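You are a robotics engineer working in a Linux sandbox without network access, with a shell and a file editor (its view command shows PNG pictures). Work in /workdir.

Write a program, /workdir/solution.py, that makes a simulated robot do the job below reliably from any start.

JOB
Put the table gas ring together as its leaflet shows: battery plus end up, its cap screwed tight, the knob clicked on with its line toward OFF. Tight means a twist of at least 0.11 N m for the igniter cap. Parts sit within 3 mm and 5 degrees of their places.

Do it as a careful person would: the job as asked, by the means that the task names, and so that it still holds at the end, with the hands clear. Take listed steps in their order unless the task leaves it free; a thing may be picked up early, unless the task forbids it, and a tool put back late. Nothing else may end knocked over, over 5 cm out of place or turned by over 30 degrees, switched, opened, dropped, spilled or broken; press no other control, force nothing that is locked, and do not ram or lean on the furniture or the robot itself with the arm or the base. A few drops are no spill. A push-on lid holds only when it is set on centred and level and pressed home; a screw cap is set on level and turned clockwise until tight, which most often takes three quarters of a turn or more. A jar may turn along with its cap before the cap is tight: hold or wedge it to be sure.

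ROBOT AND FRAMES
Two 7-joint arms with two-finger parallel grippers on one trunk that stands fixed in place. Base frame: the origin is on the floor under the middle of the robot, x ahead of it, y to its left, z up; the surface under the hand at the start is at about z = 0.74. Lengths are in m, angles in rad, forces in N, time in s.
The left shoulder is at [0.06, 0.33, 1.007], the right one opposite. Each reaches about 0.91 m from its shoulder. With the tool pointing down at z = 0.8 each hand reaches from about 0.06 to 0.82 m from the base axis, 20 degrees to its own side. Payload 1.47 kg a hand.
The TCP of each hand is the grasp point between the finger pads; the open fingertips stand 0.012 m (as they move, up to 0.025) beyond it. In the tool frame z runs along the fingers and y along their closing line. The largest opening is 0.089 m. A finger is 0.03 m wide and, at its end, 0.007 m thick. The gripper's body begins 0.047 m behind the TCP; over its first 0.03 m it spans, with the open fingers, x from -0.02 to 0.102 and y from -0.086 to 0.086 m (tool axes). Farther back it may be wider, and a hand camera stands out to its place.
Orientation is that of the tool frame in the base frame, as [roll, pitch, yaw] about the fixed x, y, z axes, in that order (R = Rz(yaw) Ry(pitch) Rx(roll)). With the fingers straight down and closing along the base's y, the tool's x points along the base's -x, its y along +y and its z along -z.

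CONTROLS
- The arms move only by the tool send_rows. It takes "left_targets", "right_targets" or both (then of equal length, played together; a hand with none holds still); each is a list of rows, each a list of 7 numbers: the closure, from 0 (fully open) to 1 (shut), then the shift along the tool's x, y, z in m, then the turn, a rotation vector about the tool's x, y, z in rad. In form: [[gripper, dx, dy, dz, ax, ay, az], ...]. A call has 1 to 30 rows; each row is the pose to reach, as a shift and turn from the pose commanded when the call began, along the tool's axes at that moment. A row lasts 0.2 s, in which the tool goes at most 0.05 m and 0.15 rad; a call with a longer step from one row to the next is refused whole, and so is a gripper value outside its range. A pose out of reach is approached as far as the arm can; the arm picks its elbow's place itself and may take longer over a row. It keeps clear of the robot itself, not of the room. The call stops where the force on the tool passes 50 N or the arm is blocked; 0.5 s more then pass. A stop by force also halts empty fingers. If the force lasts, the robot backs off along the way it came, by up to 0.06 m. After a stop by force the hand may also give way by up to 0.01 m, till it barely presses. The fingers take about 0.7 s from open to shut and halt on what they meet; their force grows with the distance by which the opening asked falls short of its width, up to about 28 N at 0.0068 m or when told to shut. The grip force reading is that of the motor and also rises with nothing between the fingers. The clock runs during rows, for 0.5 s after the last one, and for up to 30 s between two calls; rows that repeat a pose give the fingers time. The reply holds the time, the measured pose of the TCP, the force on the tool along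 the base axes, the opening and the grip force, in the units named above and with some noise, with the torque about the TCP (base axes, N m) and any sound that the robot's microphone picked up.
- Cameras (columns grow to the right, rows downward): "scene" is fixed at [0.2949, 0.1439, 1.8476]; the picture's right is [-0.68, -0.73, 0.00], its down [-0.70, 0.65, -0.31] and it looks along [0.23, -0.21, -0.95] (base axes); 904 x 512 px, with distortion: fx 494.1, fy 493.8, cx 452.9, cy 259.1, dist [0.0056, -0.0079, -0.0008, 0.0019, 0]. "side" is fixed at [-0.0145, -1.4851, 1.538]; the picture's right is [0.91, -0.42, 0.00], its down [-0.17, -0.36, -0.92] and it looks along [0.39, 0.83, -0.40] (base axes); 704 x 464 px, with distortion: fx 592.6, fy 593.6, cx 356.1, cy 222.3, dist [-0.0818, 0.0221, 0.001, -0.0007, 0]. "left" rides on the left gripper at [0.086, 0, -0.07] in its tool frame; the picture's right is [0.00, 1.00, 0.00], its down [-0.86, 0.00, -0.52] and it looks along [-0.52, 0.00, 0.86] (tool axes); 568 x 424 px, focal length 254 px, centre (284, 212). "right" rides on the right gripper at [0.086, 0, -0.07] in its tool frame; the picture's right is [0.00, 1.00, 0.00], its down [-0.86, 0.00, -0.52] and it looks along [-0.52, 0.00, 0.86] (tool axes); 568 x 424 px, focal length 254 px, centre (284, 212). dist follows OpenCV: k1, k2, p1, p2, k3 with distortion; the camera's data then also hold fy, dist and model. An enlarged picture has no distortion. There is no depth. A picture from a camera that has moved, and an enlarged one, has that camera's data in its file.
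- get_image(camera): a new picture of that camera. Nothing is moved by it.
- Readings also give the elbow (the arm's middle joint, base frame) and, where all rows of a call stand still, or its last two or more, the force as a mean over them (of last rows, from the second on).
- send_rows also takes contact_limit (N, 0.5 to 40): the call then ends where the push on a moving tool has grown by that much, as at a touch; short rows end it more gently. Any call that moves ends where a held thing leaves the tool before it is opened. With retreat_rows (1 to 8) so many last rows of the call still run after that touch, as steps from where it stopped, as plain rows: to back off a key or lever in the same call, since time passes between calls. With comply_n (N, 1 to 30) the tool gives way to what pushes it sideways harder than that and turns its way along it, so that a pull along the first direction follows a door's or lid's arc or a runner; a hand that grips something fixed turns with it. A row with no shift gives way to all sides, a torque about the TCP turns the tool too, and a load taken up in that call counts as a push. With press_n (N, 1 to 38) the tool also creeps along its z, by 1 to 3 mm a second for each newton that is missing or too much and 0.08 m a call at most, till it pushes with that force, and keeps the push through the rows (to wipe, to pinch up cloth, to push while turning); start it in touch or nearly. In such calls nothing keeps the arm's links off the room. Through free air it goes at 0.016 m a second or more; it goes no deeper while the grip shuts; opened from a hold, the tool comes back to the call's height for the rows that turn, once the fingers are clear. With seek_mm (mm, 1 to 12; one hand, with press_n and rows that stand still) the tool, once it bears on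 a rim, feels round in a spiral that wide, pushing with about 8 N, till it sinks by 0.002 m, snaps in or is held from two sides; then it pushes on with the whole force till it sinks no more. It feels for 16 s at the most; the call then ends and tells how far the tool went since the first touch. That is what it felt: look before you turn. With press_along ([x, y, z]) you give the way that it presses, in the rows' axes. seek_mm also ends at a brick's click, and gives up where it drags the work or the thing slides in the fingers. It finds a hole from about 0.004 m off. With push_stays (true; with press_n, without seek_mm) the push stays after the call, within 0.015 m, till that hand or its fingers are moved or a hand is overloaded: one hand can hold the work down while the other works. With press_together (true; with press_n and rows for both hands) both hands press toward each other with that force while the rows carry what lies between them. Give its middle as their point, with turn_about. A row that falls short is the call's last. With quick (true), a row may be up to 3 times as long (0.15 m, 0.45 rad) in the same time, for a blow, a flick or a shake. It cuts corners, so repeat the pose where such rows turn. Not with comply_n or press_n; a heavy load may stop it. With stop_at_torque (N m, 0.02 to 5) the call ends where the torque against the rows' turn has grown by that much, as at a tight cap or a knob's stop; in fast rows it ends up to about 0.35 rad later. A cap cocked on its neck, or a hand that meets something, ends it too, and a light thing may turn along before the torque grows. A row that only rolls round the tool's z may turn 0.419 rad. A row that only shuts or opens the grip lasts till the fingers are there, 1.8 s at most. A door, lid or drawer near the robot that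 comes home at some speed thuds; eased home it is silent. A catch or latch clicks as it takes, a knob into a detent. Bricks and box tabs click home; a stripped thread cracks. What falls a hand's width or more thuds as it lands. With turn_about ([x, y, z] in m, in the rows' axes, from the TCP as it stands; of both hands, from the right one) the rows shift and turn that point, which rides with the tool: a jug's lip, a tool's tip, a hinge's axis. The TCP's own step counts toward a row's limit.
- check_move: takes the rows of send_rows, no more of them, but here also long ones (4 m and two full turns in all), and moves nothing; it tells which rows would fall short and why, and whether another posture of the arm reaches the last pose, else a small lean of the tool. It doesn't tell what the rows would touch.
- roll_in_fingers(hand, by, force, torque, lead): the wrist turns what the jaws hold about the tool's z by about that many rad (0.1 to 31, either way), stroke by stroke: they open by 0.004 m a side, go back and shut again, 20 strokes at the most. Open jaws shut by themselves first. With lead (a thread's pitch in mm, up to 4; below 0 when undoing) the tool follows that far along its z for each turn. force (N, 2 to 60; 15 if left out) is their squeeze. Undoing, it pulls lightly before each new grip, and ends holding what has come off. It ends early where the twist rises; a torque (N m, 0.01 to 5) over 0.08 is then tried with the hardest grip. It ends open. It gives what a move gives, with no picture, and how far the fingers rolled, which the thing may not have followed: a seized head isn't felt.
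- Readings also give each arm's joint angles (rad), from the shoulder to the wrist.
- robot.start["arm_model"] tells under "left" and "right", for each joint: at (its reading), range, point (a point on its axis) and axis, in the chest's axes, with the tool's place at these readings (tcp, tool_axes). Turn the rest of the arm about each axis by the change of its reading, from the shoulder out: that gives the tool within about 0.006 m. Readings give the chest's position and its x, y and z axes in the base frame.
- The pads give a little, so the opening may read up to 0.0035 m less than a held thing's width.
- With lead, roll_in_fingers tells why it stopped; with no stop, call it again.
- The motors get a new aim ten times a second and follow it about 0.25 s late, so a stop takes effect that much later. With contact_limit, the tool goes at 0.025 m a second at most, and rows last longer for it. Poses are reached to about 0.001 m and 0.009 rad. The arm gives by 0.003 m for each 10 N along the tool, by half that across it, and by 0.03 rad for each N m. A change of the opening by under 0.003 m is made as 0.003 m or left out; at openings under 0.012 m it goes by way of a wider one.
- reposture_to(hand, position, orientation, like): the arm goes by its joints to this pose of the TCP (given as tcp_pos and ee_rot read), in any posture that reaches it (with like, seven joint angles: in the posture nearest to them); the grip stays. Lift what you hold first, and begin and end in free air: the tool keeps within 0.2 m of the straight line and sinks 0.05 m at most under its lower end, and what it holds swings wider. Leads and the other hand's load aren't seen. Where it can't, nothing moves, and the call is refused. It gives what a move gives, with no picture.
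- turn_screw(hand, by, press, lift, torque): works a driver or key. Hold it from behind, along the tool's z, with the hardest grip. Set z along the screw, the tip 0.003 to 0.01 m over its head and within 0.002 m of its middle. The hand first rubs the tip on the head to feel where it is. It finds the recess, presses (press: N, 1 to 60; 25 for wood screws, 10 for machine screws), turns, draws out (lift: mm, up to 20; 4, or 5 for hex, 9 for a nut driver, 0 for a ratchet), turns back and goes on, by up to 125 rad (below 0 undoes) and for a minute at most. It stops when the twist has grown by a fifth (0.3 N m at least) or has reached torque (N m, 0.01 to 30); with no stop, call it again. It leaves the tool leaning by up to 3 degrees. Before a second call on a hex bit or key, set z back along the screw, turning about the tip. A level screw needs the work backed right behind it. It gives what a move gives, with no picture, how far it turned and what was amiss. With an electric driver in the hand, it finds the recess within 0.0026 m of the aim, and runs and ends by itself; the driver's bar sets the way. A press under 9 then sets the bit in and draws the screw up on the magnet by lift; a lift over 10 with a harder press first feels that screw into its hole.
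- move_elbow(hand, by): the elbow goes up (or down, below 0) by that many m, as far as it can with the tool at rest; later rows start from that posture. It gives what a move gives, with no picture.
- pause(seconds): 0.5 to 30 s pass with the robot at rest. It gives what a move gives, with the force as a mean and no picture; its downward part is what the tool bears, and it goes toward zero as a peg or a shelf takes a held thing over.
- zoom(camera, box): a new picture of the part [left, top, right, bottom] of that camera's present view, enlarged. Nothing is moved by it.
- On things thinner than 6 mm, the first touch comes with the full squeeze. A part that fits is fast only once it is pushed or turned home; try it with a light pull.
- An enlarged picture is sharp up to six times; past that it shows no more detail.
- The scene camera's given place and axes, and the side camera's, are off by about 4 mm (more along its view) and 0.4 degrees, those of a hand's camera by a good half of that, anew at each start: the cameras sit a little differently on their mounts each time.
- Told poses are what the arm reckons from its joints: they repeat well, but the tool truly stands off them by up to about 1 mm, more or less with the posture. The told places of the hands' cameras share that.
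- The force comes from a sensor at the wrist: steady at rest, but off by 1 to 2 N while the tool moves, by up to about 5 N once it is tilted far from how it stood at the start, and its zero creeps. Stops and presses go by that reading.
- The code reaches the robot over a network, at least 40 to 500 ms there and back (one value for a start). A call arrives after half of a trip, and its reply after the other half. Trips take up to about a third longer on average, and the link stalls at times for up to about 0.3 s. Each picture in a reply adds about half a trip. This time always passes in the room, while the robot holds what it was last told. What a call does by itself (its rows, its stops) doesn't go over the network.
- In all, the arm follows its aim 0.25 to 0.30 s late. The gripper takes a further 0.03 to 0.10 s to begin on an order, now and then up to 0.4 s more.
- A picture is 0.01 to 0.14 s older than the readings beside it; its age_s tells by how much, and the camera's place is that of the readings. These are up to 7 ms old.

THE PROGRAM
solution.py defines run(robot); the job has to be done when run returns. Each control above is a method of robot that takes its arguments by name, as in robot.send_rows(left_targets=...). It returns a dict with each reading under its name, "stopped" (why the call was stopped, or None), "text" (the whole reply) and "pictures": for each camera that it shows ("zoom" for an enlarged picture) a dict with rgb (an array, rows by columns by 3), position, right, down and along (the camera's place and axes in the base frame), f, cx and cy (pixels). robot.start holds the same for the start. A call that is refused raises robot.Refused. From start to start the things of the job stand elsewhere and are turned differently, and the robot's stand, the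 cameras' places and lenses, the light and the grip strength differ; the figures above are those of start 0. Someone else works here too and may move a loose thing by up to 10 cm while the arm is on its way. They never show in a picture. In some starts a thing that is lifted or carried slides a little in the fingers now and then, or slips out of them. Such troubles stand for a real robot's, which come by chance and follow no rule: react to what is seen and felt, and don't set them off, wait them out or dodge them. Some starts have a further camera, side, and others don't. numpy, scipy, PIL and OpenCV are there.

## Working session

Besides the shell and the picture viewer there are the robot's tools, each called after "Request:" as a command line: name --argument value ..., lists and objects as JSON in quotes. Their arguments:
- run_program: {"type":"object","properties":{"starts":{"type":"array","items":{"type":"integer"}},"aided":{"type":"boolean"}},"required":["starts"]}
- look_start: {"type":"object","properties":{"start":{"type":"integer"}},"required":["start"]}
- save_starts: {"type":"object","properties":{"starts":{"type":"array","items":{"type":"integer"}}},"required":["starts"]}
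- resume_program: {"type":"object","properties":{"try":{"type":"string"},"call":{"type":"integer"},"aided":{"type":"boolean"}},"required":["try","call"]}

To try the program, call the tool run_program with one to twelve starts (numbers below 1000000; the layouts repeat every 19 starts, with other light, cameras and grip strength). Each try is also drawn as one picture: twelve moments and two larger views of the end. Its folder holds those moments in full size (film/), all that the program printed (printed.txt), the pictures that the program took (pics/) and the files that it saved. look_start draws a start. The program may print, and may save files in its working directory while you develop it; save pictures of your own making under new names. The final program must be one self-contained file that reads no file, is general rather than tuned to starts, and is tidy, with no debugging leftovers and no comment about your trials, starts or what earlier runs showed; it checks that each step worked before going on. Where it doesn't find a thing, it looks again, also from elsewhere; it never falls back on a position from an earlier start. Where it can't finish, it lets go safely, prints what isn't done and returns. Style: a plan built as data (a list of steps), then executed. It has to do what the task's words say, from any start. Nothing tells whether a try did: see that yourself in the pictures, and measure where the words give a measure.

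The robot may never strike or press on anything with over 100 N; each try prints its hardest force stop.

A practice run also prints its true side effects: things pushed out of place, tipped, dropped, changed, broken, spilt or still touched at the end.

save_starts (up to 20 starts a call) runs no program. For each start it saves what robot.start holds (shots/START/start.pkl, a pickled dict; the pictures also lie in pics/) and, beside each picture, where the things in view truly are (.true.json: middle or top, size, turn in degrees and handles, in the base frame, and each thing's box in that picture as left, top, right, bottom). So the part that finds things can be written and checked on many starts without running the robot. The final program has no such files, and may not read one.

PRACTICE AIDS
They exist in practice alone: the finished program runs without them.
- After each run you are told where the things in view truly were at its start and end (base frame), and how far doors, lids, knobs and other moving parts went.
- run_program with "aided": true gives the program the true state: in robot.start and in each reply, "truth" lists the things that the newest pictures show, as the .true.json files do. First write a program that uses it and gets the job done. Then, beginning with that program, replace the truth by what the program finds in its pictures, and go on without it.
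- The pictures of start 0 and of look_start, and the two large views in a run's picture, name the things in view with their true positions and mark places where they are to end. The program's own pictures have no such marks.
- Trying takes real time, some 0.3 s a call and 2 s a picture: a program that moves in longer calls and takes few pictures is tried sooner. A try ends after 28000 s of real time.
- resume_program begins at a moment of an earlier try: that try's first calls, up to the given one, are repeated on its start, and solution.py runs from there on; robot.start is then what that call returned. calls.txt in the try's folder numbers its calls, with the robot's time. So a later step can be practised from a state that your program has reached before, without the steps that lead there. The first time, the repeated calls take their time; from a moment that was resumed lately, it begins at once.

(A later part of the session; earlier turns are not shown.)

```bash
cd /workdir; cat dev/20_see.py
```

```text
# ---------------------------------------------------------------- seeing

TABLE_Z, SEARCH = 0.74, 12
Trace = namedtuple("Trace", "points push swell places strength weight")
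Match = namedtuple("Match", "thing score seen")
SCATTER = np.random.default_rng(0).normal(size=(1500, 6))
SWELL = 0.2 * MM  # by so much a thing's outline may seem to stand off all round


class Thing:
    """A shape at a place."""

    def __init__(self, shape, at, name=None):
        self.shape, self.at, self.name = shape, at, name

    def moved(self, at):
        return Thing(self.shape, at, self.name)

    @property
    def middle(self):
        return carry(self.at, self.shape.middle)


def ramp(value, low, high):
    return np.clip((value - low) / (high - low), 0, 1)


def hues(light):
    """Warmth, greenness and brightness of logarithmic colours."""
    red, green, blue = np.moveaxis(light, -1, 0)
    return red - blue, green - (red + blue) / 2, green


def sample(image, pixels):
    pixels = pixels.astype(np.float32)
    return cv2.remap(image, pixels[..., 0], pixels[..., 1], cv2.INTER_LINEAR, borderMode=cv2.BORDER_REPLICATE)


class View:
    """A picture, the place it was taken from, and how much each pixel looks like each paint."""

    def __init__(self, picture, tone=None, mount=None, gap=None):
        rgb, self.f = picture["rgb"], picture["f"]
        self.centre = np.array([picture["cx"], picture["cy"]]) - 0.5
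        self.size = np.array(rgb.shape[1::-1])
        if picture.get("dist") is not None:
            lens = np.array([[self.f, 0, self.centre[0]], [0, picture["fy"], self.centre[1]], [0, 0, 1]])
            rgb = cv2.undistort(rgb, lens, np.array(picture["dist"]))
        axes = np.transpose([picture["right"], picture["down"], picture["along"]])
        self.eye = pose(picture["position"], Rotation.from_matrix(axes).as_matrix())
        self.mount, self.gap = mount, gap
        if mount is not None:
            self.eye = self.eye @ inverse(CAMERA) @ mount
        self.light = np.log(cv2.GaussianBlur(rgb.astype(np.float32), (0, 0), 0.7) + 10)
        self.tone = self.table_tone() if tone is None else tone
        self.paints = self.classify()

    @property
    def tool(self):
        return self.eye @ inverse(self.mount)

    def own_gripper(self):
        return [] if self.mount is None else [Thing(gripper(round(self.gap, 3)), self.tool)]

    def project(self, points):
        """The pixels and depths of points in the base frame."""
        local = carry(inverse(self.eye), points)
        return self.f * local[..., :2] / np.maximum(local[..., 2:], 1e-3) + self.centre, local[..., 2]

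    def shows(self, pixels, border=2):
        return ((pixels > border) & (pixels < self.size - 1 - border)).all(axis=-1)

    def table_tone(self):
        """The colour of the bare table in this camera: the commonest warm one in front of the robot."""
        x, y = np.meshgrid(np.arange(0.38, 0.8, 0.01), np.arange(-0.8, 0.42, 0.01))
        pixels = self.project(np.c_[x.ravel(), y.ravel(), np.full(x.size, TABLE_Z)])[0]
        light = sample(self.light, pixels[None, self.shows(pixels)])[0]
        warm = hues(light)[0]
        return np.median(light[warm > np.percentile(warm, 8) + 0.25], axis=0)

    def classify(self):
        warm, green, bright = hues(self.light - self.tone)
        wooden = (ramp(warm, -0.2, -0.1) * ramp(warm, 0.32, 0.22)
                  * ramp(green - 0.1 * warm, -0.032, -0.018) * ramp(green, 0.075, 0.05))
        lit = cv2.resize(np.dstack([wooden * bright, wooden]) * (bright > -0.9)[..., None], None, fx=0.125, fy=0.125,
                         interpolation=cv2.INTER_AREA)
        lit = cv2.GaussianBlur(lit, (0, 0), 4)
        bright = bright - cv2.resize(lit[..., 0] / (lit[..., 1] + 0.03), tuple(self.size))
        table = wooden * ramp(bright, -0.6, -0.35)
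        neutral = ramp(warm, -0.14, -0.26) * ramp(green, -0.13, -0.09)
        looks = {ANY: np.ones_like(warm), TABLE: table, SHINY: 1 - table,
                 BLACK: ramp(bright, -0.35, -0.65) * ramp(abs(green + 0.02), 0.12, 0.08),
                 STEEL: neutral * ramp(bright, -0.85, -0.55), WHITE: neutral * ramp(bright, -0.6, -0.2),
                 BRASS: ramp(green, 0.04, 0.08), BLUE: ramp(green, -0.06, -0.11) * ramp(warm, -0.1, -0.35),
                 RED: ramp(green, -0.05, -0.1) * ramp(warm, 0.1, 0.25),
                 WOOD: ramp(warm, 0.03, 0.12) * ramp(bright, -0.05, -0.25) * ramp(abs(green), 0.08, 0.05)}
        return np.stack([looks[paint] for paint in sorted(looks)]).astype(np.float32)

    def cast(self, pixels, things):
        """For the ray through each pixel: the depth and paint of what it meets first, and which thing that is."""
        rays = np.c_[(pixels - self.centre) / self.f, np.ones(len(pixels))].astype(np.float32)
        nearness, paint, owner = np.full(len(rays), 1e-6), np.full(len(rays), ANY), np.full(len(rays), -1)
        for index, thing in enumerate(things):
            shape, local = thing.shape, inverse(self.eye) @ thing.at
            near = np.flatnonzero(np.linalg.norm(np.cross(unit(rays), carry(local, shape.middle)), axis=1) < shape.radius)
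            if len(near) == 0:
                continue
            corners = carry(local, shape.corners)
            spans = np.cross(corners[:, [1, 2, 0]], corners[:, [2, 0, 1]])
            volume = np.sum(spans[:, 0] * corners[:, 0], axis=1)
            front = np.flatnonzero(volume < -1e-13)
            a, b, c = rays[near] @ (spans[front] / volume[front, None, None]).transpose(1, 2, 0).astype(np.float32)
            met = (a + b + c) * (np.minimum(np.minimum(a, b), c) >= 0)
            nearer = met.max(axis=1) > nearness[near]
            hit, face = near[nearer], met[nearer].argmax(axis=1)
            nearness[hit], paint[hit], owner[hit] = met[nearer].max(axis=1), shape.paint[front[face]], index
        return 1 / nearness, paint, owner

    def clear_of(self, things, margin):
        """A mask of the pixels that show neither these things nor the camera's own gripper."""
        mask = np.ones(self.size[::-1], np.uint8)
        for thing in things + self.own_gripper():
            pixels, depth = self.project(carry(thing.at, thing.shape.corners))
            for corners in pixels[(depth > 0.02).all(axis=1)].round().astype(np.int32):
                cv2.fillConvexPoly(mask, corners, 0)
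        return cv2.erode(mask, np.ones((2 * margin + 1,) * 2, np.uint8)).astype(np.float32)

    def outline(self, thing):
        """Evenly spaced points on the thing's creases and contours, and their directions, in the base frame."""
        shape = thing.shape
        eye = carry(inverse(thing.at), self.eye[:3, 3])
        facing = (np.sum(shape.normal * (eye - shape.corners[:, 0]), axis=1) > 0)[shape.sides].sum(axis=1)
        ends = carry(thing.at, shape.points)[shape.edges[(facing == 1) | ((facing == 2) & shape.crease)]]
        pixels, depth = self.project(ends)
        pixels = np.clip(pixels, 0, self.size)
        length = np.linalg.norm(pixels[:, 1] - pixels[:, 0], axis=1) * (depth > 0.02).all(axis=1)
        total = np.cumsum(length)
        along = np.arange(1, total[-1], max(2.5, total[-1] / 500))
        edge = np.searchsorted(total, along)
        span = ends[edge, 0] - ends[edge, 1]
        return ends[edge, 1] + span * ((total[edge] - along) / length[edge])[:, None], unit(span)

    def trace(self, thing, others, reach):
        """Searches across the thing's expected edges for real ones, up to about `reach` to either side."""
        points, tangents = self.outline(thing)
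        pixels, depth = self.project(points)
        across = unit(self.project(points + tangents * 1e-4)[0] - pixels) @ [[0, 1], [-1, 0]]
        step = max(1.0, reach * self.f / max(self.project(thing.middle)[1], 0.05) / SEARCH)
        things = [thing] + others + self.own_gripper()
        met, paint, owner = (found.reshape(3, -1) for found in self.cast(
            np.vstack([pixels + across * step * side for side in (0, -2, 2)]), things))
        crowded = np.isin(owner[1:], [i for i, other in enumerate(things) if i and other.name is None]).any(axis=0)
        outward = (owner[1] == 0).astype(int) - (owner[2] == 0)
        blends = (outward != 0) & (paint[1] == BLACK) & (paint[2] == BLACK)
        keep = self.shows(pixels) & (met[0] > depth - 0.6 * MM) & ~crowded & ~blends & (owner[1:] == 0).any(axis=0)
        if not keep.any():
            return None
        points, pixels, depth, across, paint = points[keep], pixels[keep], depth[keep], across[keep], paint[1:, keep]

        line = pixels[:, None] + across[:, None] * step * np.arange(-SEARCH - 2, SEARCH + 3)[:, None]
        beside = (across @ [[0, -1.5], [1.5, 0]])[:, None]
        light = sum(sample(self.light, line + beside * side) for side in (-1, 0, 1)) / 3
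        slope = np.linalg.norm(light[:, 2:] - light[:, :-2], axis=2)
        before, here, after = slope[:, :-2], slope[:, 1:-1], slope[:, 2:]
        places = np.arange(-SEARCH, SEARCH + 1) + np.clip((before - after) / (2 * (before - 2 * here + after) - 1e-9), -0.5, 0.5)
        column, row = np.clip(line.round().astype(int), 0, self.size - 1).transpose(2, 0, 1)
        strength = ((here >= before) & (here >= after)) * here ** 2 / (here ** 2 + 0.01)
        for own, other, side in ((*paint[..., None], np.s_[:, :-4]), (*paint[::-1, :, None], np.s_[:, 4:])):
            unlike_other = 1 - 0.8 * (other != ANY) * self.paints[other, row[side], column[side]]
            strength *= 0.2 + 0.8 * np.where(own == ANY, unlike_other, self.paints[own, row[side], column[side]])

        slant = np.sum(across * (pixels - self.centre), axis=1) / self.f
        scale = self.f / depth / step
        push = np.c_[across, -slant] @ self.eye[:3, :3].T * scale[:, None]
        weight = np.where(paint[0] == paint[1], 0.3, 1.0)
        rarity = 1 / ((across @ across.T) ** 8 @ weight)  # the few edges that run another way tell the most
        weight *= np.minimum(rarity * weight.sum() / (rarity @ weight), 4)
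        return Trace(points, push, outward[keep] * scale, places, strength, weight)


def likeliest_twist(trace, slopes, start, spread):
    """Tries twists all over the given spread, in ever smaller clouds round the best."""
    best, rows = np.zeros(6), np.arange(len(slopes))
    for width, blur in ((1, 2.0), (0.4, 1.2), (0.15, 0.8)):
        strength = cv2.GaussianBlur(trace.strength, (11, 1), blur) * blur * 2.5
        strength = np.pad(np.minimum(strength, 1), ((0, 0), (1, 1))) * trace.weight[:, None]
        tries = np.vstack([best, best + SCATTER * spread * width])
        columns = np.clip(tries @ slopes.T + SEARCH + 1.5, 0, 2 * SEARCH + 2).astype(int)
        merit = strength[rows, columns].sum(axis=1) / trace.weight.sum()
        best = tries[np.argmax(merit - 0.004 * np.sum(((start + tries) / spread) ** 2, axis=1))]
    return best


def settled_twist(trace, slopes, start, spread, twist):
    """Draws the outline onto the nearest strong edges by weighted least squares; also tells how well it lies."""
    rows, slopes = np.arange(len(slopes)), np.c_[slopes, trace.swell]
    start, spread, twist = np.r_[start, 0], np.r_[spread, SWELL], np.r_[twist, 0]
    for width in (2.5, 2.0, 1.5, 1.2, 1.2):
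        fit = trace.strength * np.exp(-0.5 * ((trace.places - (slopes @ twist)[:, None]) / width) ** 2)
        best = fit.argmax(axis=1)
        weighted = slopes * (0.5 * trace.weight * fit[rows, best])[:, None]
        twist = np.linalg.solve(weighted.T @ slopes + np.diag(spread ** -2.0),
                                weighted.T @ trace.places[rows, best] - start / spread ** 2)
    return twist[:6], float(trace.weight @ fit[rows, best] / trace.weight.sum())


def match(thing, views, others, spread, frame=None, riders=()):
    """Lays the edges of the thing and its riders onto the pictures; `spread` is how far it may shift and turn."""
    spread = np.maximum(spread, 1e-6)
    frame = pose(thing.middle) if frame is None else frame
    group, twist = [thing, *riders], np.zeros(6)
    places = [inverse(frame) @ member.at for member in group]
    widest = 2.2 * max(spread[:3].max(), spread[3:].max() * thing.shape.radius)
    for reach in (max(widest, 3 * MM), max(widest / 3, 2.5 * MM), 2 * MM):
        traces = [view.trace(member, others + [other for other in group if other is not member], reach)
                  for view in views for member in group]
        if not any(traces):
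            return Match(thing, 0.0, 0.0)
        trace = Trace(*map(np.concatenate, zip(*filter(None, traces))))
        push = trace.push @ frame[:3, :3]
        slopes = np.c_[push, np.cross(carry(inverse(frame), trace.points), push)]
        guess = likeliest_twist(trace, slopes, twist, spread) if reach >= widest else np.zeros(6)
        change, score = settled_twist(trace, slopes, twist, spread, guess)
        twist = twist + change
        group = [member.moved(frame @ pose(twist[:3], turn(twist[3:])) @ at) for member, at in zip(group, places)]
    return Match(group[0], score, float(trace.weight.sum()))


def mount_of(view):
    """Where a hand's camera truly sits on its gripper, as told by its own finger pads."""
    tool, view.mount = view.tool, None
    fingers = Thing(Shape(*pads(view.gap)), tool)
    found = match(fingers, [view], [Thing(Shape(*linkage(view.gap)), tool)], [2 * MM] * 3 + [0.002] * 3, view.eye)
    view.mount = shifted(inverse(found.thing.at) @ view.eye, PAD_ROUNDING)
    view.eye = tool @ view.mount
    return view.mount
```

```bash
cd /workdir; cat dev/22_survey.py dev/30_chain.py dev/32_hand.py
```

```text
# ---------------------------------------------------------------- searching the table

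class Grid:
    """Square cells over the part of the room that the arms can reach; rows run along x."""
    LOW, HIGH = np.array([0.1, -0.85]), np.array([1.05, 0.75])

    def __init__(self, cell):
        self.cell = cell
        self.shape = tuple(np.ceil((self.HIGH - self.LOW) / cell).astype(int))
        self.x, self.y = (self.LOW[k] + cell * np.arange(self.shape[k]) for k in (0, 1))

    def index(self, points):
        cells = ((points[..., :2] - self.LOW) / self.cell + 0.5).astype(int)
        return np.clip(cells[..., 0], 0, self.shape[0] - 1), np.clip(cells[..., 1], 0, self.shape[1] - 1)


@lru_cache(maxsize=None)
def probes(shape):
    """Points just inside the shape, the ways they face and their paints; and points round it that are empty."""
    dense, face = shape.scatter(8000)
    rarity = np.bincount(shape.paint[face])[shape.paint[face]] ** -0.7
    chosen = np.searchsorted(np.cumsum(rarity), (np.arange(150) + 0.5) / 150 * rarity.sum())
    points, normal, paint = dense[chosen], shape.normal[face[chosen]], shape.paint[face[chosen]]
    gap = np.clip(0.15 * shape.radius, 6 * MM, 15 * MM)
    halo = points + normal * gap
    free = cKDTree(dense).query(halo)[0] > 0.75 * gap
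    return points - normal * MM, normal, paint, halo[free], paint[free]


class Survey:
    """Pictures from several places, laid over each other at any height above the table."""

    def __init__(self, views, known, cell):
        self.views, self.grid = views, Grid(cell)
        self.masks = [view.clear_of(known, 2) for view in views]
        self.cache = {}

    def overlay(self, paint, height):
        """For each cell: how many pictures show it, and its mean and least likeness to the paint in them."""
        count, total, least = np.zeros((3, *self.grid.shape), np.float32) + np.float32([0, 0, 1])[:, None, None]
        for view, mask in zip(self.views, self.masks):
            origin = np.r_[Grid.LOW, TABLE_Z + height] - view.eye[:3, 3]
            if origin[2] > -0.05:
                continue
            lens = np.array([[view.f, 0, view.centre[0]], [0, view.f, view.centre[1]], [0, 0, 1]])
            warp = lens @ view.eye[:3, :3].T @ np.c_[Y_AXIS * self.grid.cell, X_AXIS * self.grid.cell, origin]
            shown, likeness = (cv2.warpPerspective(image, warp, self.grid.shape[::-1], flags=cv2.INTER_LINEAR | cv2.WARP_INVERSE_MAP)
                               for image in (mask, view.paints[paint]))
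            shown = shown > 0.99
            count += shown
            total += likeness * shown
            least = np.minimum(least, likeness + ~shown)
        return count, total / (count + 0.3), least * (count > 0)

    def sweep(self, shape, rest):
        """For each cell: how well the pictures agree with the shape lying there as in `rest`."""
        inside, normal, inside_paint, halo, halo_paint = probes(shape)
        inside, halo, pad = carry(rest, inside), carry(rest, halo), int(2 * shape.radius / self.grid.cell) + 8
        seen = (normal @ rest[2, :3] > -0.5) & (inside_paint != ANY)
        beside = (cKDTree(carry(rest, shape.scatter(3000)[0])[:, :2]).query(halo[:, :2])[0] > 4 * MM) & (halo_paint != ANY)
        halo[:, 2] = np.maximum(halo[:, 2], 0)
        score = np.zeros(self.grid.shape, np.float32)
        for points, paints, gain in ((inside[seen], inside_paint[seen], 1), (halo[beside], halo_paint[beside], -1)):
            for (i, j, level), paint in zip(np.round(points / self.grid.cell).astype(int), paints):
                if (paint, level, pad) not in self.cache:
                    self.cache[paint, level, pad] = np.pad(self.overlay(paint, level * self.grid.cell)[1], pad)
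                score += self.cache[paint, level, pad][pad + i:, pad + j:][:score.shape[0], :score.shape[1]] * (gain / len(points))
        return score

    def candidates(self, shape, rests, count, inside=True):
        """The likeliest poses of the shape, best first and three to a place at most, within the cells marked `inside`."""
        found = []
        for rest in rests:
            score = self.sweep(shape, rest) * inside
            rows, columns = np.nonzero((score == cv2.dilate(score, np.ones((9, 9)))) & (score > 0.05))
            found += [(score[i, j], shifted(rest, (self.grid.x[i], self.grid.y[j], TABLE_Z))) for i, j in zip(rows, columns)]
        self.cache.clear()
        chosen = []
        for _, at in sorted(found, key=lambda entry: -entry[0])[:400]:
            turns = [np.linalg.norm(twist_between(at, other)[3:]) for other in chosen
                     if np.linalg.norm(carry(at, shape.middle) - carry(other, shape.middle)) < 0.02]
            if len(turns) < 3 and min(turns, default=1) > 0.6:
                chosen.append(at)
                if len(chosen) == count:
                    break
        return chosen

    def table_edges(self):
        """The x of the table's front and back edges and the y of its left end."""
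        count, likeness, _ = self.overlay(TABLE, 0)
        bare = cv2.morphologyEx((likeness > 0.3).astype(np.uint8), cv2.MORPH_OPEN, np.ones((3, 3), np.uint8))
        columns, rows = bare[:, bare.sum(axis=0) * self.grid.cell > 0.15], bare[bare.sum(axis=1) * self.grid.cell > 0.2]
        return (np.percentile(self.grid.x[columns.argmax(axis=0)], 40),
                np.percentile(self.grid.x[-1 - columns[::-1].argmax(axis=0)], 80),
                np.percentile(self.grid.y[-1 - rows[:, ::-1].argmax(axis=1)], 75))

    def clutter(self, inside):
        """How high things that aren't known may stand on each cell: as high as no picture sees the table past them."""
        count, _, least = self.overlay(SHINY, 0.003)
        foot = (count >= 2) & (least > 0.5) & inside
        heights, unbroken = foot * np.float32(0.015), foot.copy()
        for height in np.arange(0.015, 0.28, 0.01):
            count, _, least = self.overlay(SHINY, height)
            unbroken &= (least > 0.5) | (count == 0)
            heights[unbroken | (foot & (count >= 4) & (least > 0.5))] = height + 0.01
        heights = cv2.morphologyEx(cv2.medianBlur(heights, 3), cv2.MORPH_CLOSE, np.ones((11, 11), np.uint8))
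        return cv2.morphologyEx(heights, cv2.MORPH_OPEN, np.ones((3, 3), np.uint8))


def rests_of(shape, ups, yaws, floor=0.0):
    """Poses over the origin in which the shape lies with one of `ups` pointing up; `yaws` tells in how many headings."""
    result = []
    for up, count in zip(ups, yaws):
        axes = Rotation.align_vectors([UP], [up])[0].as_matrix()
        for yaw in np.arange(count) * 2 * np.pi / count:
            turned = turn(UP * yaw) @ axes
            middle = turned @ shape.middle
            result.append(pose((-middle[0], -middle[1], floor - (shape.points @ turned[2]).min()), turned))
    return result


def on_table(shift, yaw):
    """The spread of something that lies flat: so far sideways and so much about the vertical."""
    return np.array([shift, shift, 0.3 * MM, 0.002, 0.002, yaw])


# ---------------------------------------------------------------- kinematics

def skews(v):
    result = np.zeros(v.shape + (3,))
    result[..., [2, 0, 1], [1, 2, 0]] = v
    result[..., [1, 2, 0], [2, 0, 1]] = -v
    return result


class Chain:
    """One arm's kinematics, for many postures at once."""

    # Balls that cover the links of the upright left arm: link, place from the shoulder, radius.
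    BALLS = np.array([
        (2, 0.0, 0.0, 0.2, 0.06), (2, 0.053, -0.02, 0.293, 0.06), (3, 0.053, -0.09, 0.293, 0.055),
        (3, 0.0, -0.07, 0.36, 0.055), (3, -0.025, 0.0, 0.42, 0.05), (3, -0.025, 0.0, 0.47, 0.048),
        (4, -0.025, 0.04, 0.52, 0.036), (4, -0.025, 0.068, 0.57, 0.034), (4, -0.025, 0.066, 0.635, 0.044),
        (5, -0.025, 0.03, 0.635, 0.045), (5, -0.025, -0.015, 0.635, 0.047), (5, -0.101, 0.0, 0.625, 0.047),
        (5, -0.101, 0.0, 0.68, 0.045), (5, -0.101, 0.0, 0.73, 0.043)])

    def __init__(self, model, chest):
        self.limits = np.array(model["range"])
        self.pivots = carry(chest, model["point"])
        self.axes = unit(np.array(model["axis"])) @ chest[:3, :3].T
        self.tool = chest @ pose(model["tcp"], Rotation.from_matrix(np.transpose(model["tool_axes"])).as_matrix())
        tool, _, pivots, axes = self.forward(-np.array([model["at"]]))
        self.tool, self.pivots, self.axes = tool[0], pivots[0], axes[0]
        self.shoulder = self.pivots[0]
        self.side = np.sign(self.shoulder[1])
        self.ball_places = self.BALLS[:, 1:4] * (1, self.side, 1) + self.shoulder

    def forward(self, joints):
        """The tool's pose, the links' motions from upright, and the joints' pivots and axes."""
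        cross = skews(self.axes)
        spin = (np.eye(3) + np.sin(joints)[..., None, None] * cross
                + (1 - np.cos(joints))[..., None, None] * (cross @ cross))
        links = np.zeros(joints.shape + (4, 4))
        links[..., :3, :3], links[..., 3, 3] = spin, 1
        links[..., :3, 3] = self.pivots - np.einsum("njab,jb->nja", spin, self.pivots)
        for j in range(1, 7):
            links[:, j] = links[:, j - 1] @ links[:, j]
        pivots = np.einsum("njab,jb->nja", links[..., :3, :3], self.pivots) + links[..., :3, 3]
        return links[:, 6] @ self.tool, links, pivots, np.einsum("njab,jb->nja", links[..., :3, :3], self.axes)

    def balls(self, links):
        own = links[:, self.BALLS[:, 0].astype(int)]
        return np.einsum("njab,jb->nja", own[..., :3, :3], self.ball_places) + own[..., :3, 3]

    def solve(self, joints, targets, rounds, keep_elbow=False):
        """Goes from these postures to the targets by the least joint motion; tells which arrive."""
        joints = np.array(joints, float)
        for _ in range(rounds):
            tool, _, pivots, axes = self.forward(joints)
            error = np.c_[targets[:, :3, 3] - tool[:, :3, 3],
                          0.3 * turn_vector(targets[:, :3, :3] @ tool[:, :3, :3].transpose(0, 2, 1))]
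            lever = np.concatenate([np.cross(axes, tool[:, None, :3, 3] - pivots), 0.3 * axes], axis=2)
            if keep_elbow:
                lever[:, 2] = 0
            weights = np.linalg.solve(lever.transpose(0, 2, 1) @ lever + 2e-5 * np.eye(6), error[..., None])
            step = (lever @ weights)[..., 0]
            joints += step / np.maximum(1, np.abs(step).max(axis=1, keepdims=True) / 0.5)
        return joints, np.linalg.norm(error, axis=1) < 5e-4

    def postures(self, targets, elbow):
        """Elbow-up postures for the targets with the upper arm's twist given; tells which are valid."""
        wrist = targets[:, :3, 3] - 0.24 * targets[:, :3, 2] - self.shoulder
        bearing = np.arctan2(wrist[:, 1], wrist[:, 0]) * self.axes[0, 2]
        joints = np.tile([0, 0.1, 0, 1.9, 0, 1.1, 0.0], (len(targets), 1))
        joints[:, 0], joints[:, 2] = bearing - elbow * 0.9, elbow
        rest = self.forward(joints)[0][:, :3, :3].transpose(0, 2, 1) @ targets[:, :3, :3]
        joints[:, 6] = np.arctan2(rest[:, 1, 0] - rest[:, 0, 1], rest[:, 0, 0] + rest[:, 1, 1]) * self.axes[6, 2]
        joints, arrived = self.solve(joints, targets, 16, keep_elbow=True)
        joints = wrap(joints)
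        return joints, arrived & (self.slack(joints) > 0)

    def slack(self, joints):
        """How far the nearest joint is from its limit, or the elbow from being stretched."""
        room = np.minimum(joints - self.limits[:, 0], self.limits[:, 1] - joints).min(axis=1)
        return np.minimum(room, joints[:, 3] - 0.4)


# ---------------------------------------------------------------- one arm and its gripper

class Trouble(Exception):
    """Something didn't come out as it should."""


class Hand:
    def __init__(self, robot, side, readings):
        self.robot, self.side, self.readings = robot, side, readings
        self.chain = Chain(readings["arm_model"][side], pose(readings["chest position"], np.transpose(readings["chest axes"])))
        self.aim, self.closure, self.parked = self.measured(), 1 - self.gap / WIDEST, False
        self.held, self.held_gap = None, 0.0  # the part between the fingers, placed in the tool's frame
        self.first_view = View(readings["pictures"][side], None, CAMERA, self.gap)
        self.mount, self.tone = mount_of(self.first_view), self.first_view.tone

    def reading(self, name):
        return np.array(self.readings[f"{self.side}_{name}"])

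    @property
    def joints(self):
        return self.reading("joint angles")

    @property
    def gap(self):
        return float(self.reading("finger_gap"))

    def measured(self):
        return pose(self.reading("tcp_pos"), Rotation.from_euler("xyz", self.reading("ee_rot")).as_matrix())

    def call(self, control, target=None, **arguments):
        """Runs a control that should end at `target`; tells why it stopped early, if it did."""
        try:
            reply = getattr(self.robot, control)(**arguments)
        except self.robot.Refused as refusal:
            raise Trouble(f"the {self.side} arm refused: {refusal}") from None
        self.readings.update(reply)
        self.aim = self.measured() if reply["stopped"] or target is None else target
        self.parked = False
        if self.held and self.gap < 0.4 * self.held_gap:
            name, self.held = self.held.name, None
            raise Trouble(f"the {name} slipped out of the fingers")
        return reply["stopped"]

    def glide(self, target, pace=0.015, rest=0, **options):
        """Moves the tool along a straight line, by `pace` a row, and stays there for `rest` rows."""
        step = inverse(self.aim) @ target
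        twist = np.r_[step[:3, 3], turn_vector(step[:3, :3])]
        count = int(np.clip(np.ceil(max(np.linalg.norm(twist[:3]) / pace, np.linalg.norm(twist[3:]) / 0.08)), 1, 30 - rest))
        rows = [[float(self.closure), *(twist * min(k / count, 1)).tolist()] for k in range(1, count + rest + 1)]
        return self.call("send_rows", target, **{f"{self.side}_targets": rows}, **options)

    def rise(self, height, **options):
        return self.glide(shifted(self.aim, UP * height), **options)

    def open_to(self, gap):
        closure = float(np.clip(1 - gap / WIDEST, 0, 1))
        if closure != self.closure:
            self.closure = closure
            self.glide(self.aim)

    def swing(self, target, joints):
        """Goes by the joints to a pose, in the posture given."""
        return self.call("reposture_to", target, hand=self.side, position=target[:3, 3].tolist(), like=joints.tolist(),
                         orientation=Rotation.from_matrix(target[:3, :3]).as_euler("xyz").tolist())

    def look(self, points=None):
        """A new picture: the whole view, or an enlarged one that frames these points."""
        if points is None:
            return View(self.robot.get_image(camera=self.side)["pictures"][self.side], self.tone, self.mount, self.gap)
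        lens, local = self.first_view, carry(inverse(self.aim @ self.mount), points)
        pixels = np.clip(lens.f * local[:, :2] / np.maximum(local[:, 2:], 0.01) + lens.centre, 0, lens.size)
        low, high = pixels.min(axis=0), pixels.max(axis=0)
        half = lens.size / 2 * np.clip(((high - low + 50) / lens.size).max(), 1 / 5, 0.95)
        middle = np.clip((low + high) / 2, half, lens.size - half)
        reply = self.robot.zoom(camera=self.side, box=np.r_[middle - half, middle + half].tolist())
        return View(reply["pictures"]["zoom"], self.tone, self.mount, self.gap)
```

```bash
cd /workdir; cat dev/34_room.py dev/40_bench.py
```

```text
# ---------------------------------------------------------------- keeping clear of things

@lru_cache(maxsize=256)
def skin(shape, spacing):
    """Points all over the shape and along its edges, about `spacing` apart."""
    ends = shape.points[shape.edges[shape.crease]]
    counts = np.ceil(np.linalg.norm(ends[:, 1] - ends[:, 0], axis=1) / spacing).astype(int)
    along = np.concatenate([np.linspace(a, b, n + 1) for (a, b), n in zip(ends, counts)])
    points = np.vstack([along, shape.scatter(int(shape.area.sum() / spacing ** 2))[0]])
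    return points[np.unique(np.round(points / (0.4 * spacing)), axis=0, return_index=True)[1]]


def gripper_skin(gap):
    return skin(gripper(round(gap, 3)), 0.011)


def carry_all(poses, points):
    return points @ poses[:, :3, :3].transpose(0, 2, 1) + poses[:, None, :3, 3]


class Relief:
    """How high the table and all that stands on it reach, with several margins to the side."""
    GRID = Grid(2 * MM)
    TIGHT, NEAR, WIDE, ARM = 2, 4, 9, 28

    def __init__(self, clutter, things, wall):
        heights = clutter.copy()
        for thing in things:
            points = carry(thing.at, skin(thing.shape, 2 * MM))
            np.maximum.at(heights, self.GRID.index(points), (points[:, 2] - TABLE_Z).astype(np.float32))
        self.wall, self.maps = wall, {}
        for cells in (self.TIGHT, self.NEAR, self.WIDE, self.ARM):
            form = cv2.MORPH_RECT if cells == self.ARM else cv2.MORPH_ELLIPSE
            self.maps[cells] = TABLE_Z + cv2.dilate(heights, cv2.getStructuringElement(form, (2 * cells + 1,) * 2))

    def headroom(self, points, margin):
        """How far the lowest of each set of points stays above what is under it."""
        return (points[..., 2] - self.maps[margin][self.GRID.index(points)]).min(axis=-1)


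def arm_balls(chain, joints):
    """Centres and radii of balls that cover an arm and its gripper, and the tool's poses."""
    tools, links, _, _ = chain.forward(joints)
    on_tool = np.array([(0, 0, -0.08, 0.07), (0.08, 0, -0.09, 0.035), (0, 0, -0.015, 0.05)])
    return (np.concatenate([chain.balls(links), carry_all(tools, on_tool[:, :3])], axis=1),
            np.r_[chain.BALLS[:, 4], on_tool[:, 3]], tools)


def arm_room(chain, joints, relief, other):
    """For each posture: how far the links stay from the wall, from what is on the table and from the other arm."""
    centres, radii, _ = arm_balls(chain, joints)
    links = len(chain.BALLS)
    others, other_radii = other
    return np.min([relief.wall - (centres[..., 1] + radii).max(axis=1),
                   relief.headroom(centres[:, :links] - np.outer(radii[:links], UP), Relief.ARM) + 0.015,
                   (np.linalg.norm(centres[:, :, None] - others, axis=3) - radii[:, None] - other_radii).min(axis=(1, 2)) - 0.01],
                  axis=0)


def stances(chain, targets, rises, relief, other):
    """The best posture over each target, `rises` above it, from which the arm can go down to it; and its cost."""
    elbows = np.repeat([[0], [-0.5], [0.5], [-1.0], [1.0]], len(targets), axis=1).ravel()
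    low = np.tile(targets, (5, 1, 1))
    high = low.copy()
    high[:, 2, 3] += np.tile(rises, 5)
    below, valid = chain.postures(low, elbows)
    above, arrived = chain.solve(below, high, 5, keep_elbow=True)
    slack = np.minimum(chain.slack(below), chain.slack(above))
    bend = np.minimum(abs(below[:, 5]), abs(above[:, 5]))
    room = np.minimum(arm_room(chain, below, relief, other), arm_room(chain, above, relief, other))
    cost = 0.2 * abs(elbows) + ramp(slack, 0.45, 0.1) + ramp(bend, 0.7, 0.3) + 1.5 * ramp(room, 0.07, 0.02)
    cost = np.where(valid & arrived & (slack > 0.1) & (bend > 0.3) & (room > 0.02), cost, np.inf).reshape(5, -1)
    return above.reshape(5, -1, 7)[cost.argmin(axis=0), np.arange(len(targets))], cost.min(axis=0)


def ways(chain, start, end):
    """Lists of postures that lead from start to end: low and straight ones first, then roundabout ones."""
    ends = np.array([start, end])
    tools = chain.forward(ends)[0]
    for level in np.arange(tools[:, 2, 3].min(), max(tools[:, 2, 3].max(), 1.15) + 0.03, 0.015):
        raised = tools.copy()
        raised[:, 2, 3] = np.maximum(tools[:, 2, 3], level)
        lifted, arrived = chain.solve(ends, raised, 8, keep_elbow=True)
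        lifted[~arrived] = ends[~arrived]
        for pieces in (1, 2, 4):
            vias = np.linspace(*lifted, pieces + 1)
            straight = chain.forward(vias)[0]
            straight[:, :3, 3] = np.linspace(*straight[[0, -1], :3, 3], pieces + 1)
            vias, arrived = chain.solve(vias, straight, 8, keep_elbow=True)
            swung = chain.forward((vias[1:] + vias[:-1]) / 2)[0][:, 2, 3] - (straight[1:, 2, 3] + straight[:-1, 2, 3]) / 2
            if arrived.all() and abs(swung).max() < 0.025:
                yield [start, *vias, end]
    for detour, size in zip(SCATTER, np.linspace(0.1, 0.7, 120)):
        yield [start, lifted[0], lifted.mean(axis=0) + np.r_[detour, 0] * size, lifted[1], end]


def route(chain, start, target, joints, load, relief, other):
    """Poses and postures by which the arm gets to a target with its load of points, or None."""
    def free(a, b):
        postures = np.linspace(a, b, int(abs(b - a).max() / 0.03) + 3)
        tools = chain.forward(postures)[0]
        points = carry_all(tools, load)
        headroom = relief.headroom(points, Relief.NEAR) - 6 * MM
        room = np.minimum(arm_room(chain, postures, relief, other), relief.wall - points[..., 1].max(axis=1)) - 0.015
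        sag = min(tools[0, 2, 3], tools[-1, 2, 3]) - tools[:, 2, 3].min()
        return sag < 0.04 and all(gap.min() > min(0, gap[0] - MM if a is first else 0, gap[-1] - MM if b is joints else 0)
                                  for gap in (headroom, room))

    for way in ways(chain, start, joints):
        first, *vias = [a for a, b in zip(way, way[1:]) if abs(a - b).max() > 0.01] or [start]
        way = [first, *vias, joints]
        if chain.slack(np.array(way[1:])).min() > 0.03 and all(map(free, way, way[1:])):
            return [(chain.forward(via[None])[0][0], via) for via in vias] + [(target, joints)]
    return None


# ---------------------------------------------------------------- choosing grips

Grip = namedtuple("Grip", "tool width cost")
SPINS = np.array([pose(axes=turn(UP * a)) for a in np.radians(np.arange(0, 360, 15))])


def level_spin(at):
    """The same pose of a round part, spun about its own axis till its y lies level."""
    if abs(at[2, 2]) > 0.995:
        return at
    return at @ pose(axes=turn(UP * np.arctan2(at[2, 1], at[2, 0])))


def variants(kind, at):
    """All the poses in which the part looks the same."""
    return level_spin(at) @ SPINS if kind.round else at[None]


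def grips(kind, ups, seated):
    """Tool poses in the part's frame that hold it well and keep the pads off the ground whichever of `ups` is up."""
    sideways, depth = (a.ravel() * MM for a in np.meshgrid(np.arange(-12, 12.1, 1.0), np.arange(1, 30, 0.25)))
    result = []
    for spot in kind.pinches:
        centre = spot.points.mean(axis=0)
        floors = [(UP, spot.floor)] * seated + [(up, (kind.shape.points @ up).min() + 2 * MM) for up in ups]
        tip = fingertip(spot.width)
        corners = np.array([(x * PAD_HALF, y * (spot.width / 2 + 7 * MM), tip) for x in (-1, 1) for y in (-1, 1)])
        for pitch in np.radians(np.arange(-180, 180, 15)):
            lean = spot.frame @ pose((centre[0], 0, centre[1]), turn(Y_AXIS * (pitch + np.pi)))
            shifts = np.c_[-sideways, np.zeros_like(depth), depth - tip]
            covered = (spot.points - centre) @ turn(Y_AXIS * (pitch + np.pi))[::2, ::2]
            inside = np.minimum(PAD_HALF - abs(covered[:, 0] + sideways[:, None]), depth[:, None] - covered[:, 1])
            merit = ramp(inside, 0, 4 * MM).mean(axis=1) - 8 * abs(sideways) - 3 * depth
            reach = carry(lean, shifts[:, None] + corners)
            for up, floor in floors:
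                merit[(reach @ up).min(axis=1) < floor] = -1
            if merit.max() > 0.1:
                tool = lean @ pose(shifts[merit.argmax()])
                result += [Grip(tool @ SPINS[flip], spot.width, spot.cost + 2 * (1 - merit.max())) for flip in (0, 12)]
    return result


def tilt_cost(tools, lean):
    """What it costs to have the fingers point other than straight down; their closing line has to be about level."""
    tilt = np.arccos(np.clip(-tools[:, 2, 2], -1, 1))
    return np.where((tilt < lean) & (abs(tools[:, 2, 1]) < 0.3), tilt + tilt ** 2, np.inf)


def fit_cost(tools, gap, relief):
    """What it costs for the gripper to stand at these poses with this opening; infinite where it doesn't fit."""
    points = carry_all(tools, gripper_skin(gap))
    tight, near, wide = (relief.headroom(points, margin) < 0.7 * MM for margin in (Relief.TIGHT, Relief.NEAR, Relief.WIDE))
    return np.where(tight | (points[..., 1].max(axis=1) > relief.wall - 0.015), np.inf, 0.8 * near + 0.3 * wide)


# ---------------------------------------------------------------- what is on the table

GOOD = 0.33  # the least share of a thing's edges that the pictures have to show


def half_turned(thing):
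    """The thing turned end for end about the vertical."""
    about = pose(thing.middle)
    return thing.moved(about @ SPINS[12] @ inverse(about) @ thing.at)


def upright(at):
    return abs(at[2, 2]) > 0.995


def is_spinless(thing):
    """Whether the thing looks the same however it is turned about the vertical."""
    return thing.name in KINDS and KINDS[thing.name].round and upright(thing.at)


def overlap(a, b):
    """Whether two things stand in one another's place."""
    points, others = (carry(thing.at, skin(thing.shape, 4 * MM)) for thing in (a, b))
    return np.mean(cKDTree(others).query(points, distance_upper_bound=4 * MM)[0] < 1) > 0.15


class Bench:
    """The gas ring, the parts that are in it, the loose things round it and the room that they leave."""

    def __init__(self, views):
        survey = Survey(views, [], 6 * MM)
        self.front, self.back, self.wall = survey.table_edges()
        self.stove, self.loose, self.fitted = None, [], []
        self.find_stove(views)
        self.map_clutter(views)

    @property
    def things(self):
        return [self.stove] + self.fitted + self.loose

    def others(self, thing):
        return [other for other in self.things if other is not thing]

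    def relief(self, without=None, plus=()):
        return Relief(self.clutter, self.others(without) + list(plus), self.wall)

    def on_top(self, grid, margin):
        return ((grid.x > self.front + margin) & (grid.x < self.back - margin))[:, None] & (grid.y < self.wall - margin)

    def best(self, guesses, views, spread, others):
        """The guesses, each laid onto the pictures of the hands' cameras, best first."""
        close = [view for view in views if view.mount is not None]
        return sorted((match(guess, close, others, spread) for guess in guesses), key=lambda found: -found.score)

    def find_stove(self, views):
        survey = Survey(views, [], 6 * MM)
        guesses = [Thing(STOVE, at, "gas ring") for at in
                   survey.candidates(STOVE, rests_of(STOVE, [UP], [48]), 4, self.on_top(survey.grid, 0.05))]
        found = self.best(guesses + [half_turned(guess) for guess in guesses], views, on_table(6 * MM, 0.06), [])
        if not found or found[0].score < GOOD:
            raise Trouble("the gas ring is not in sight")
        self.move_stove(self.best([found[0].thing], views, on_table(2 * MM, 0.01), [])[0].thing)

    def move_stove(self, stove):
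        self.fitted = [part.moved(stove.at @ inverse(self.stove.at) @ part.at) for part in self.fitted]
        self.stove = stove

    def track_stove(self, view, in_front=()):
        """Sets the gas ring to where this picture shows it."""
        found = match(self.stove, [view], self.loose + list(in_front), [1.5 * MM, 1.5 * MM, MM, 0.003, 0.003, 0.005],
                      riders=self.fitted)
        if found.score < 0.75 * GOOD:
            raise Trouble("the gas ring is not where it was")
        self.move_stove(found.thing)

    def review(self, view, part):
        """Sets the part to where this picture shows it, and checks that the things round it are still there."""
        found = match(part, [view], self.others(part), on_table(4 * MM, 0 if is_spinless(part) else 0.08))
        if found.score < GOOD:
            raise Trouble(f"the {part.name} is not where it was")
        self.loose[self.loose.index(part)] = found.thing
        for other in self.loose:
            if other.name in KINDS and other is not found.thing and np.linalg.norm(other.middle - part.middle) < 0.2:
                _, score, seen = match(other, [view], self.others(other), on_table(3 * MM, 0.05))
                if seen > 40 and score < 0.4 * GOOD:
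                    raise Trouble(f"the {other.name} is not where it was")
        return found.thing

    def map_clutter(self, views):
        for view in views:
            if view.mount is None:
                found = match(self.stove, [view], self.fitted, [5 * MM] * 3 + [0.007] * 3, view.eye)
                view.eye = self.stove.at @ inverse(found.thing.at) @ view.eye
        survey = Survey(views, self.things, 4 * MM)
        known = np.zeros(survey.grid.shape, np.uint8)
        for thing in self.things:
            known[survey.grid.index(carry(thing.at, skin(thing.shape, 2 * MM)))] = 1
        heights = survey.clutter(self.on_top(survey.grid, 0.015) & (cv2.dilate(known, np.ones((9, 9), np.uint8)) == 0))
        self.clutter = cv2.resize(heights, Relief.GRID.shape[::-1], interpolation=cv2.INTER_NEAREST)
        self.clutter[np.ix_(Relief.GRID.x < 0.15, abs(Relief.GRID.y) < 0.42)] = 0.28  # the robot's own trunk

    def search(self, survey, name, shape, rests, count, spread=on_table(3 * MM, 0.15)):
        """Places where the pictures show this shape, best first."""
        guesses = [Thing(shape, at, name) for at in survey.candidates(shape, rests, count, self.on_top(survey.grid, 0))]
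        guesses += [half_turned(guess) for guess in guesses if not is_spinless(guess)]
        return self.best(guesses, survey.views, spread, self.things)

    def find_block(self, survey):
        """Adds the drying block to the loose things, and tells how the pictures show a pot support in each slot."""
        options = []
        for block, score, _ in self.search(survey, "block", BLOCK, rests_of(BLOCK, [UP], [36]), 3)[:4]:
            guesses = [Thing(SUPPORT, block.at @ slot @ pose(axes=turn(-0.045 * Y_AXIS)), "pot support") for slot in SLOTS]
            found = self.best(guesses, survey.views, [2 * MM, 2 * MM, 0.5 * MM, 0.02, 0.02, 0.04], self.things + [block])
            options.append((score + sum(max(entry.score - GOOD, 0) for entry in found), block, found))
        score, block, found = max(options, key=lambda option: option[0], default=(0, None, []))
        if score > 0.6 * GOOD:
            self.loose.append(block)
        return found

    def admit(self, found, missing):
        """Takes the best of these matches for the missing parts, as far as they don't stand in each other's place."""
        for thing, score, _ in sorted(found, key=lambda entry: -entry.score):
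            parts = [other for other in self.things if other.name in KINDS]
            if thing.name in missing and score > GOOD and not any(overlap(thing, other) for other in parts):
                missing.remove(thing.name)
                self.loose.append(thing)

    def take_stock(self, views, wanted):
        """Finds the gas ring, the holders and the wanted parts anew in these pictures; tells which it doesn't find."""
        self.find_stove(views)
        close = [view for view in views if view.mount is not None]
        self.loose, missing = [], list(wanted)
        survey = Survey(close, self.things, 3 * MM)
        self.admit(self.find_block(survey), missing)
        found = []
        for name in sorted(set(missing) - {"pot support"}):
            kind = KINDS[name]
            yaws = 1 if kind.round and abs(kind.ups[0][2]) == 1 else 12
            found += self.search(survey, name, kind.shape, rests_of(kind.shape, kind.ups[:1], [yaws]), 4 if yaws == 1 else 12)
        self.admit(found, missing)
        stands = self.search(Survey(close, self.things, 3 * MM), "cell stand", CELL_STAND, rests_of(CELL_STAND, [UP], [12]), 12)
        self.loose += [stand.thing for stand in stands[:1] if stand.score > 0.8 * GOOD]
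        self.map_clutter(views)
        return missing
```

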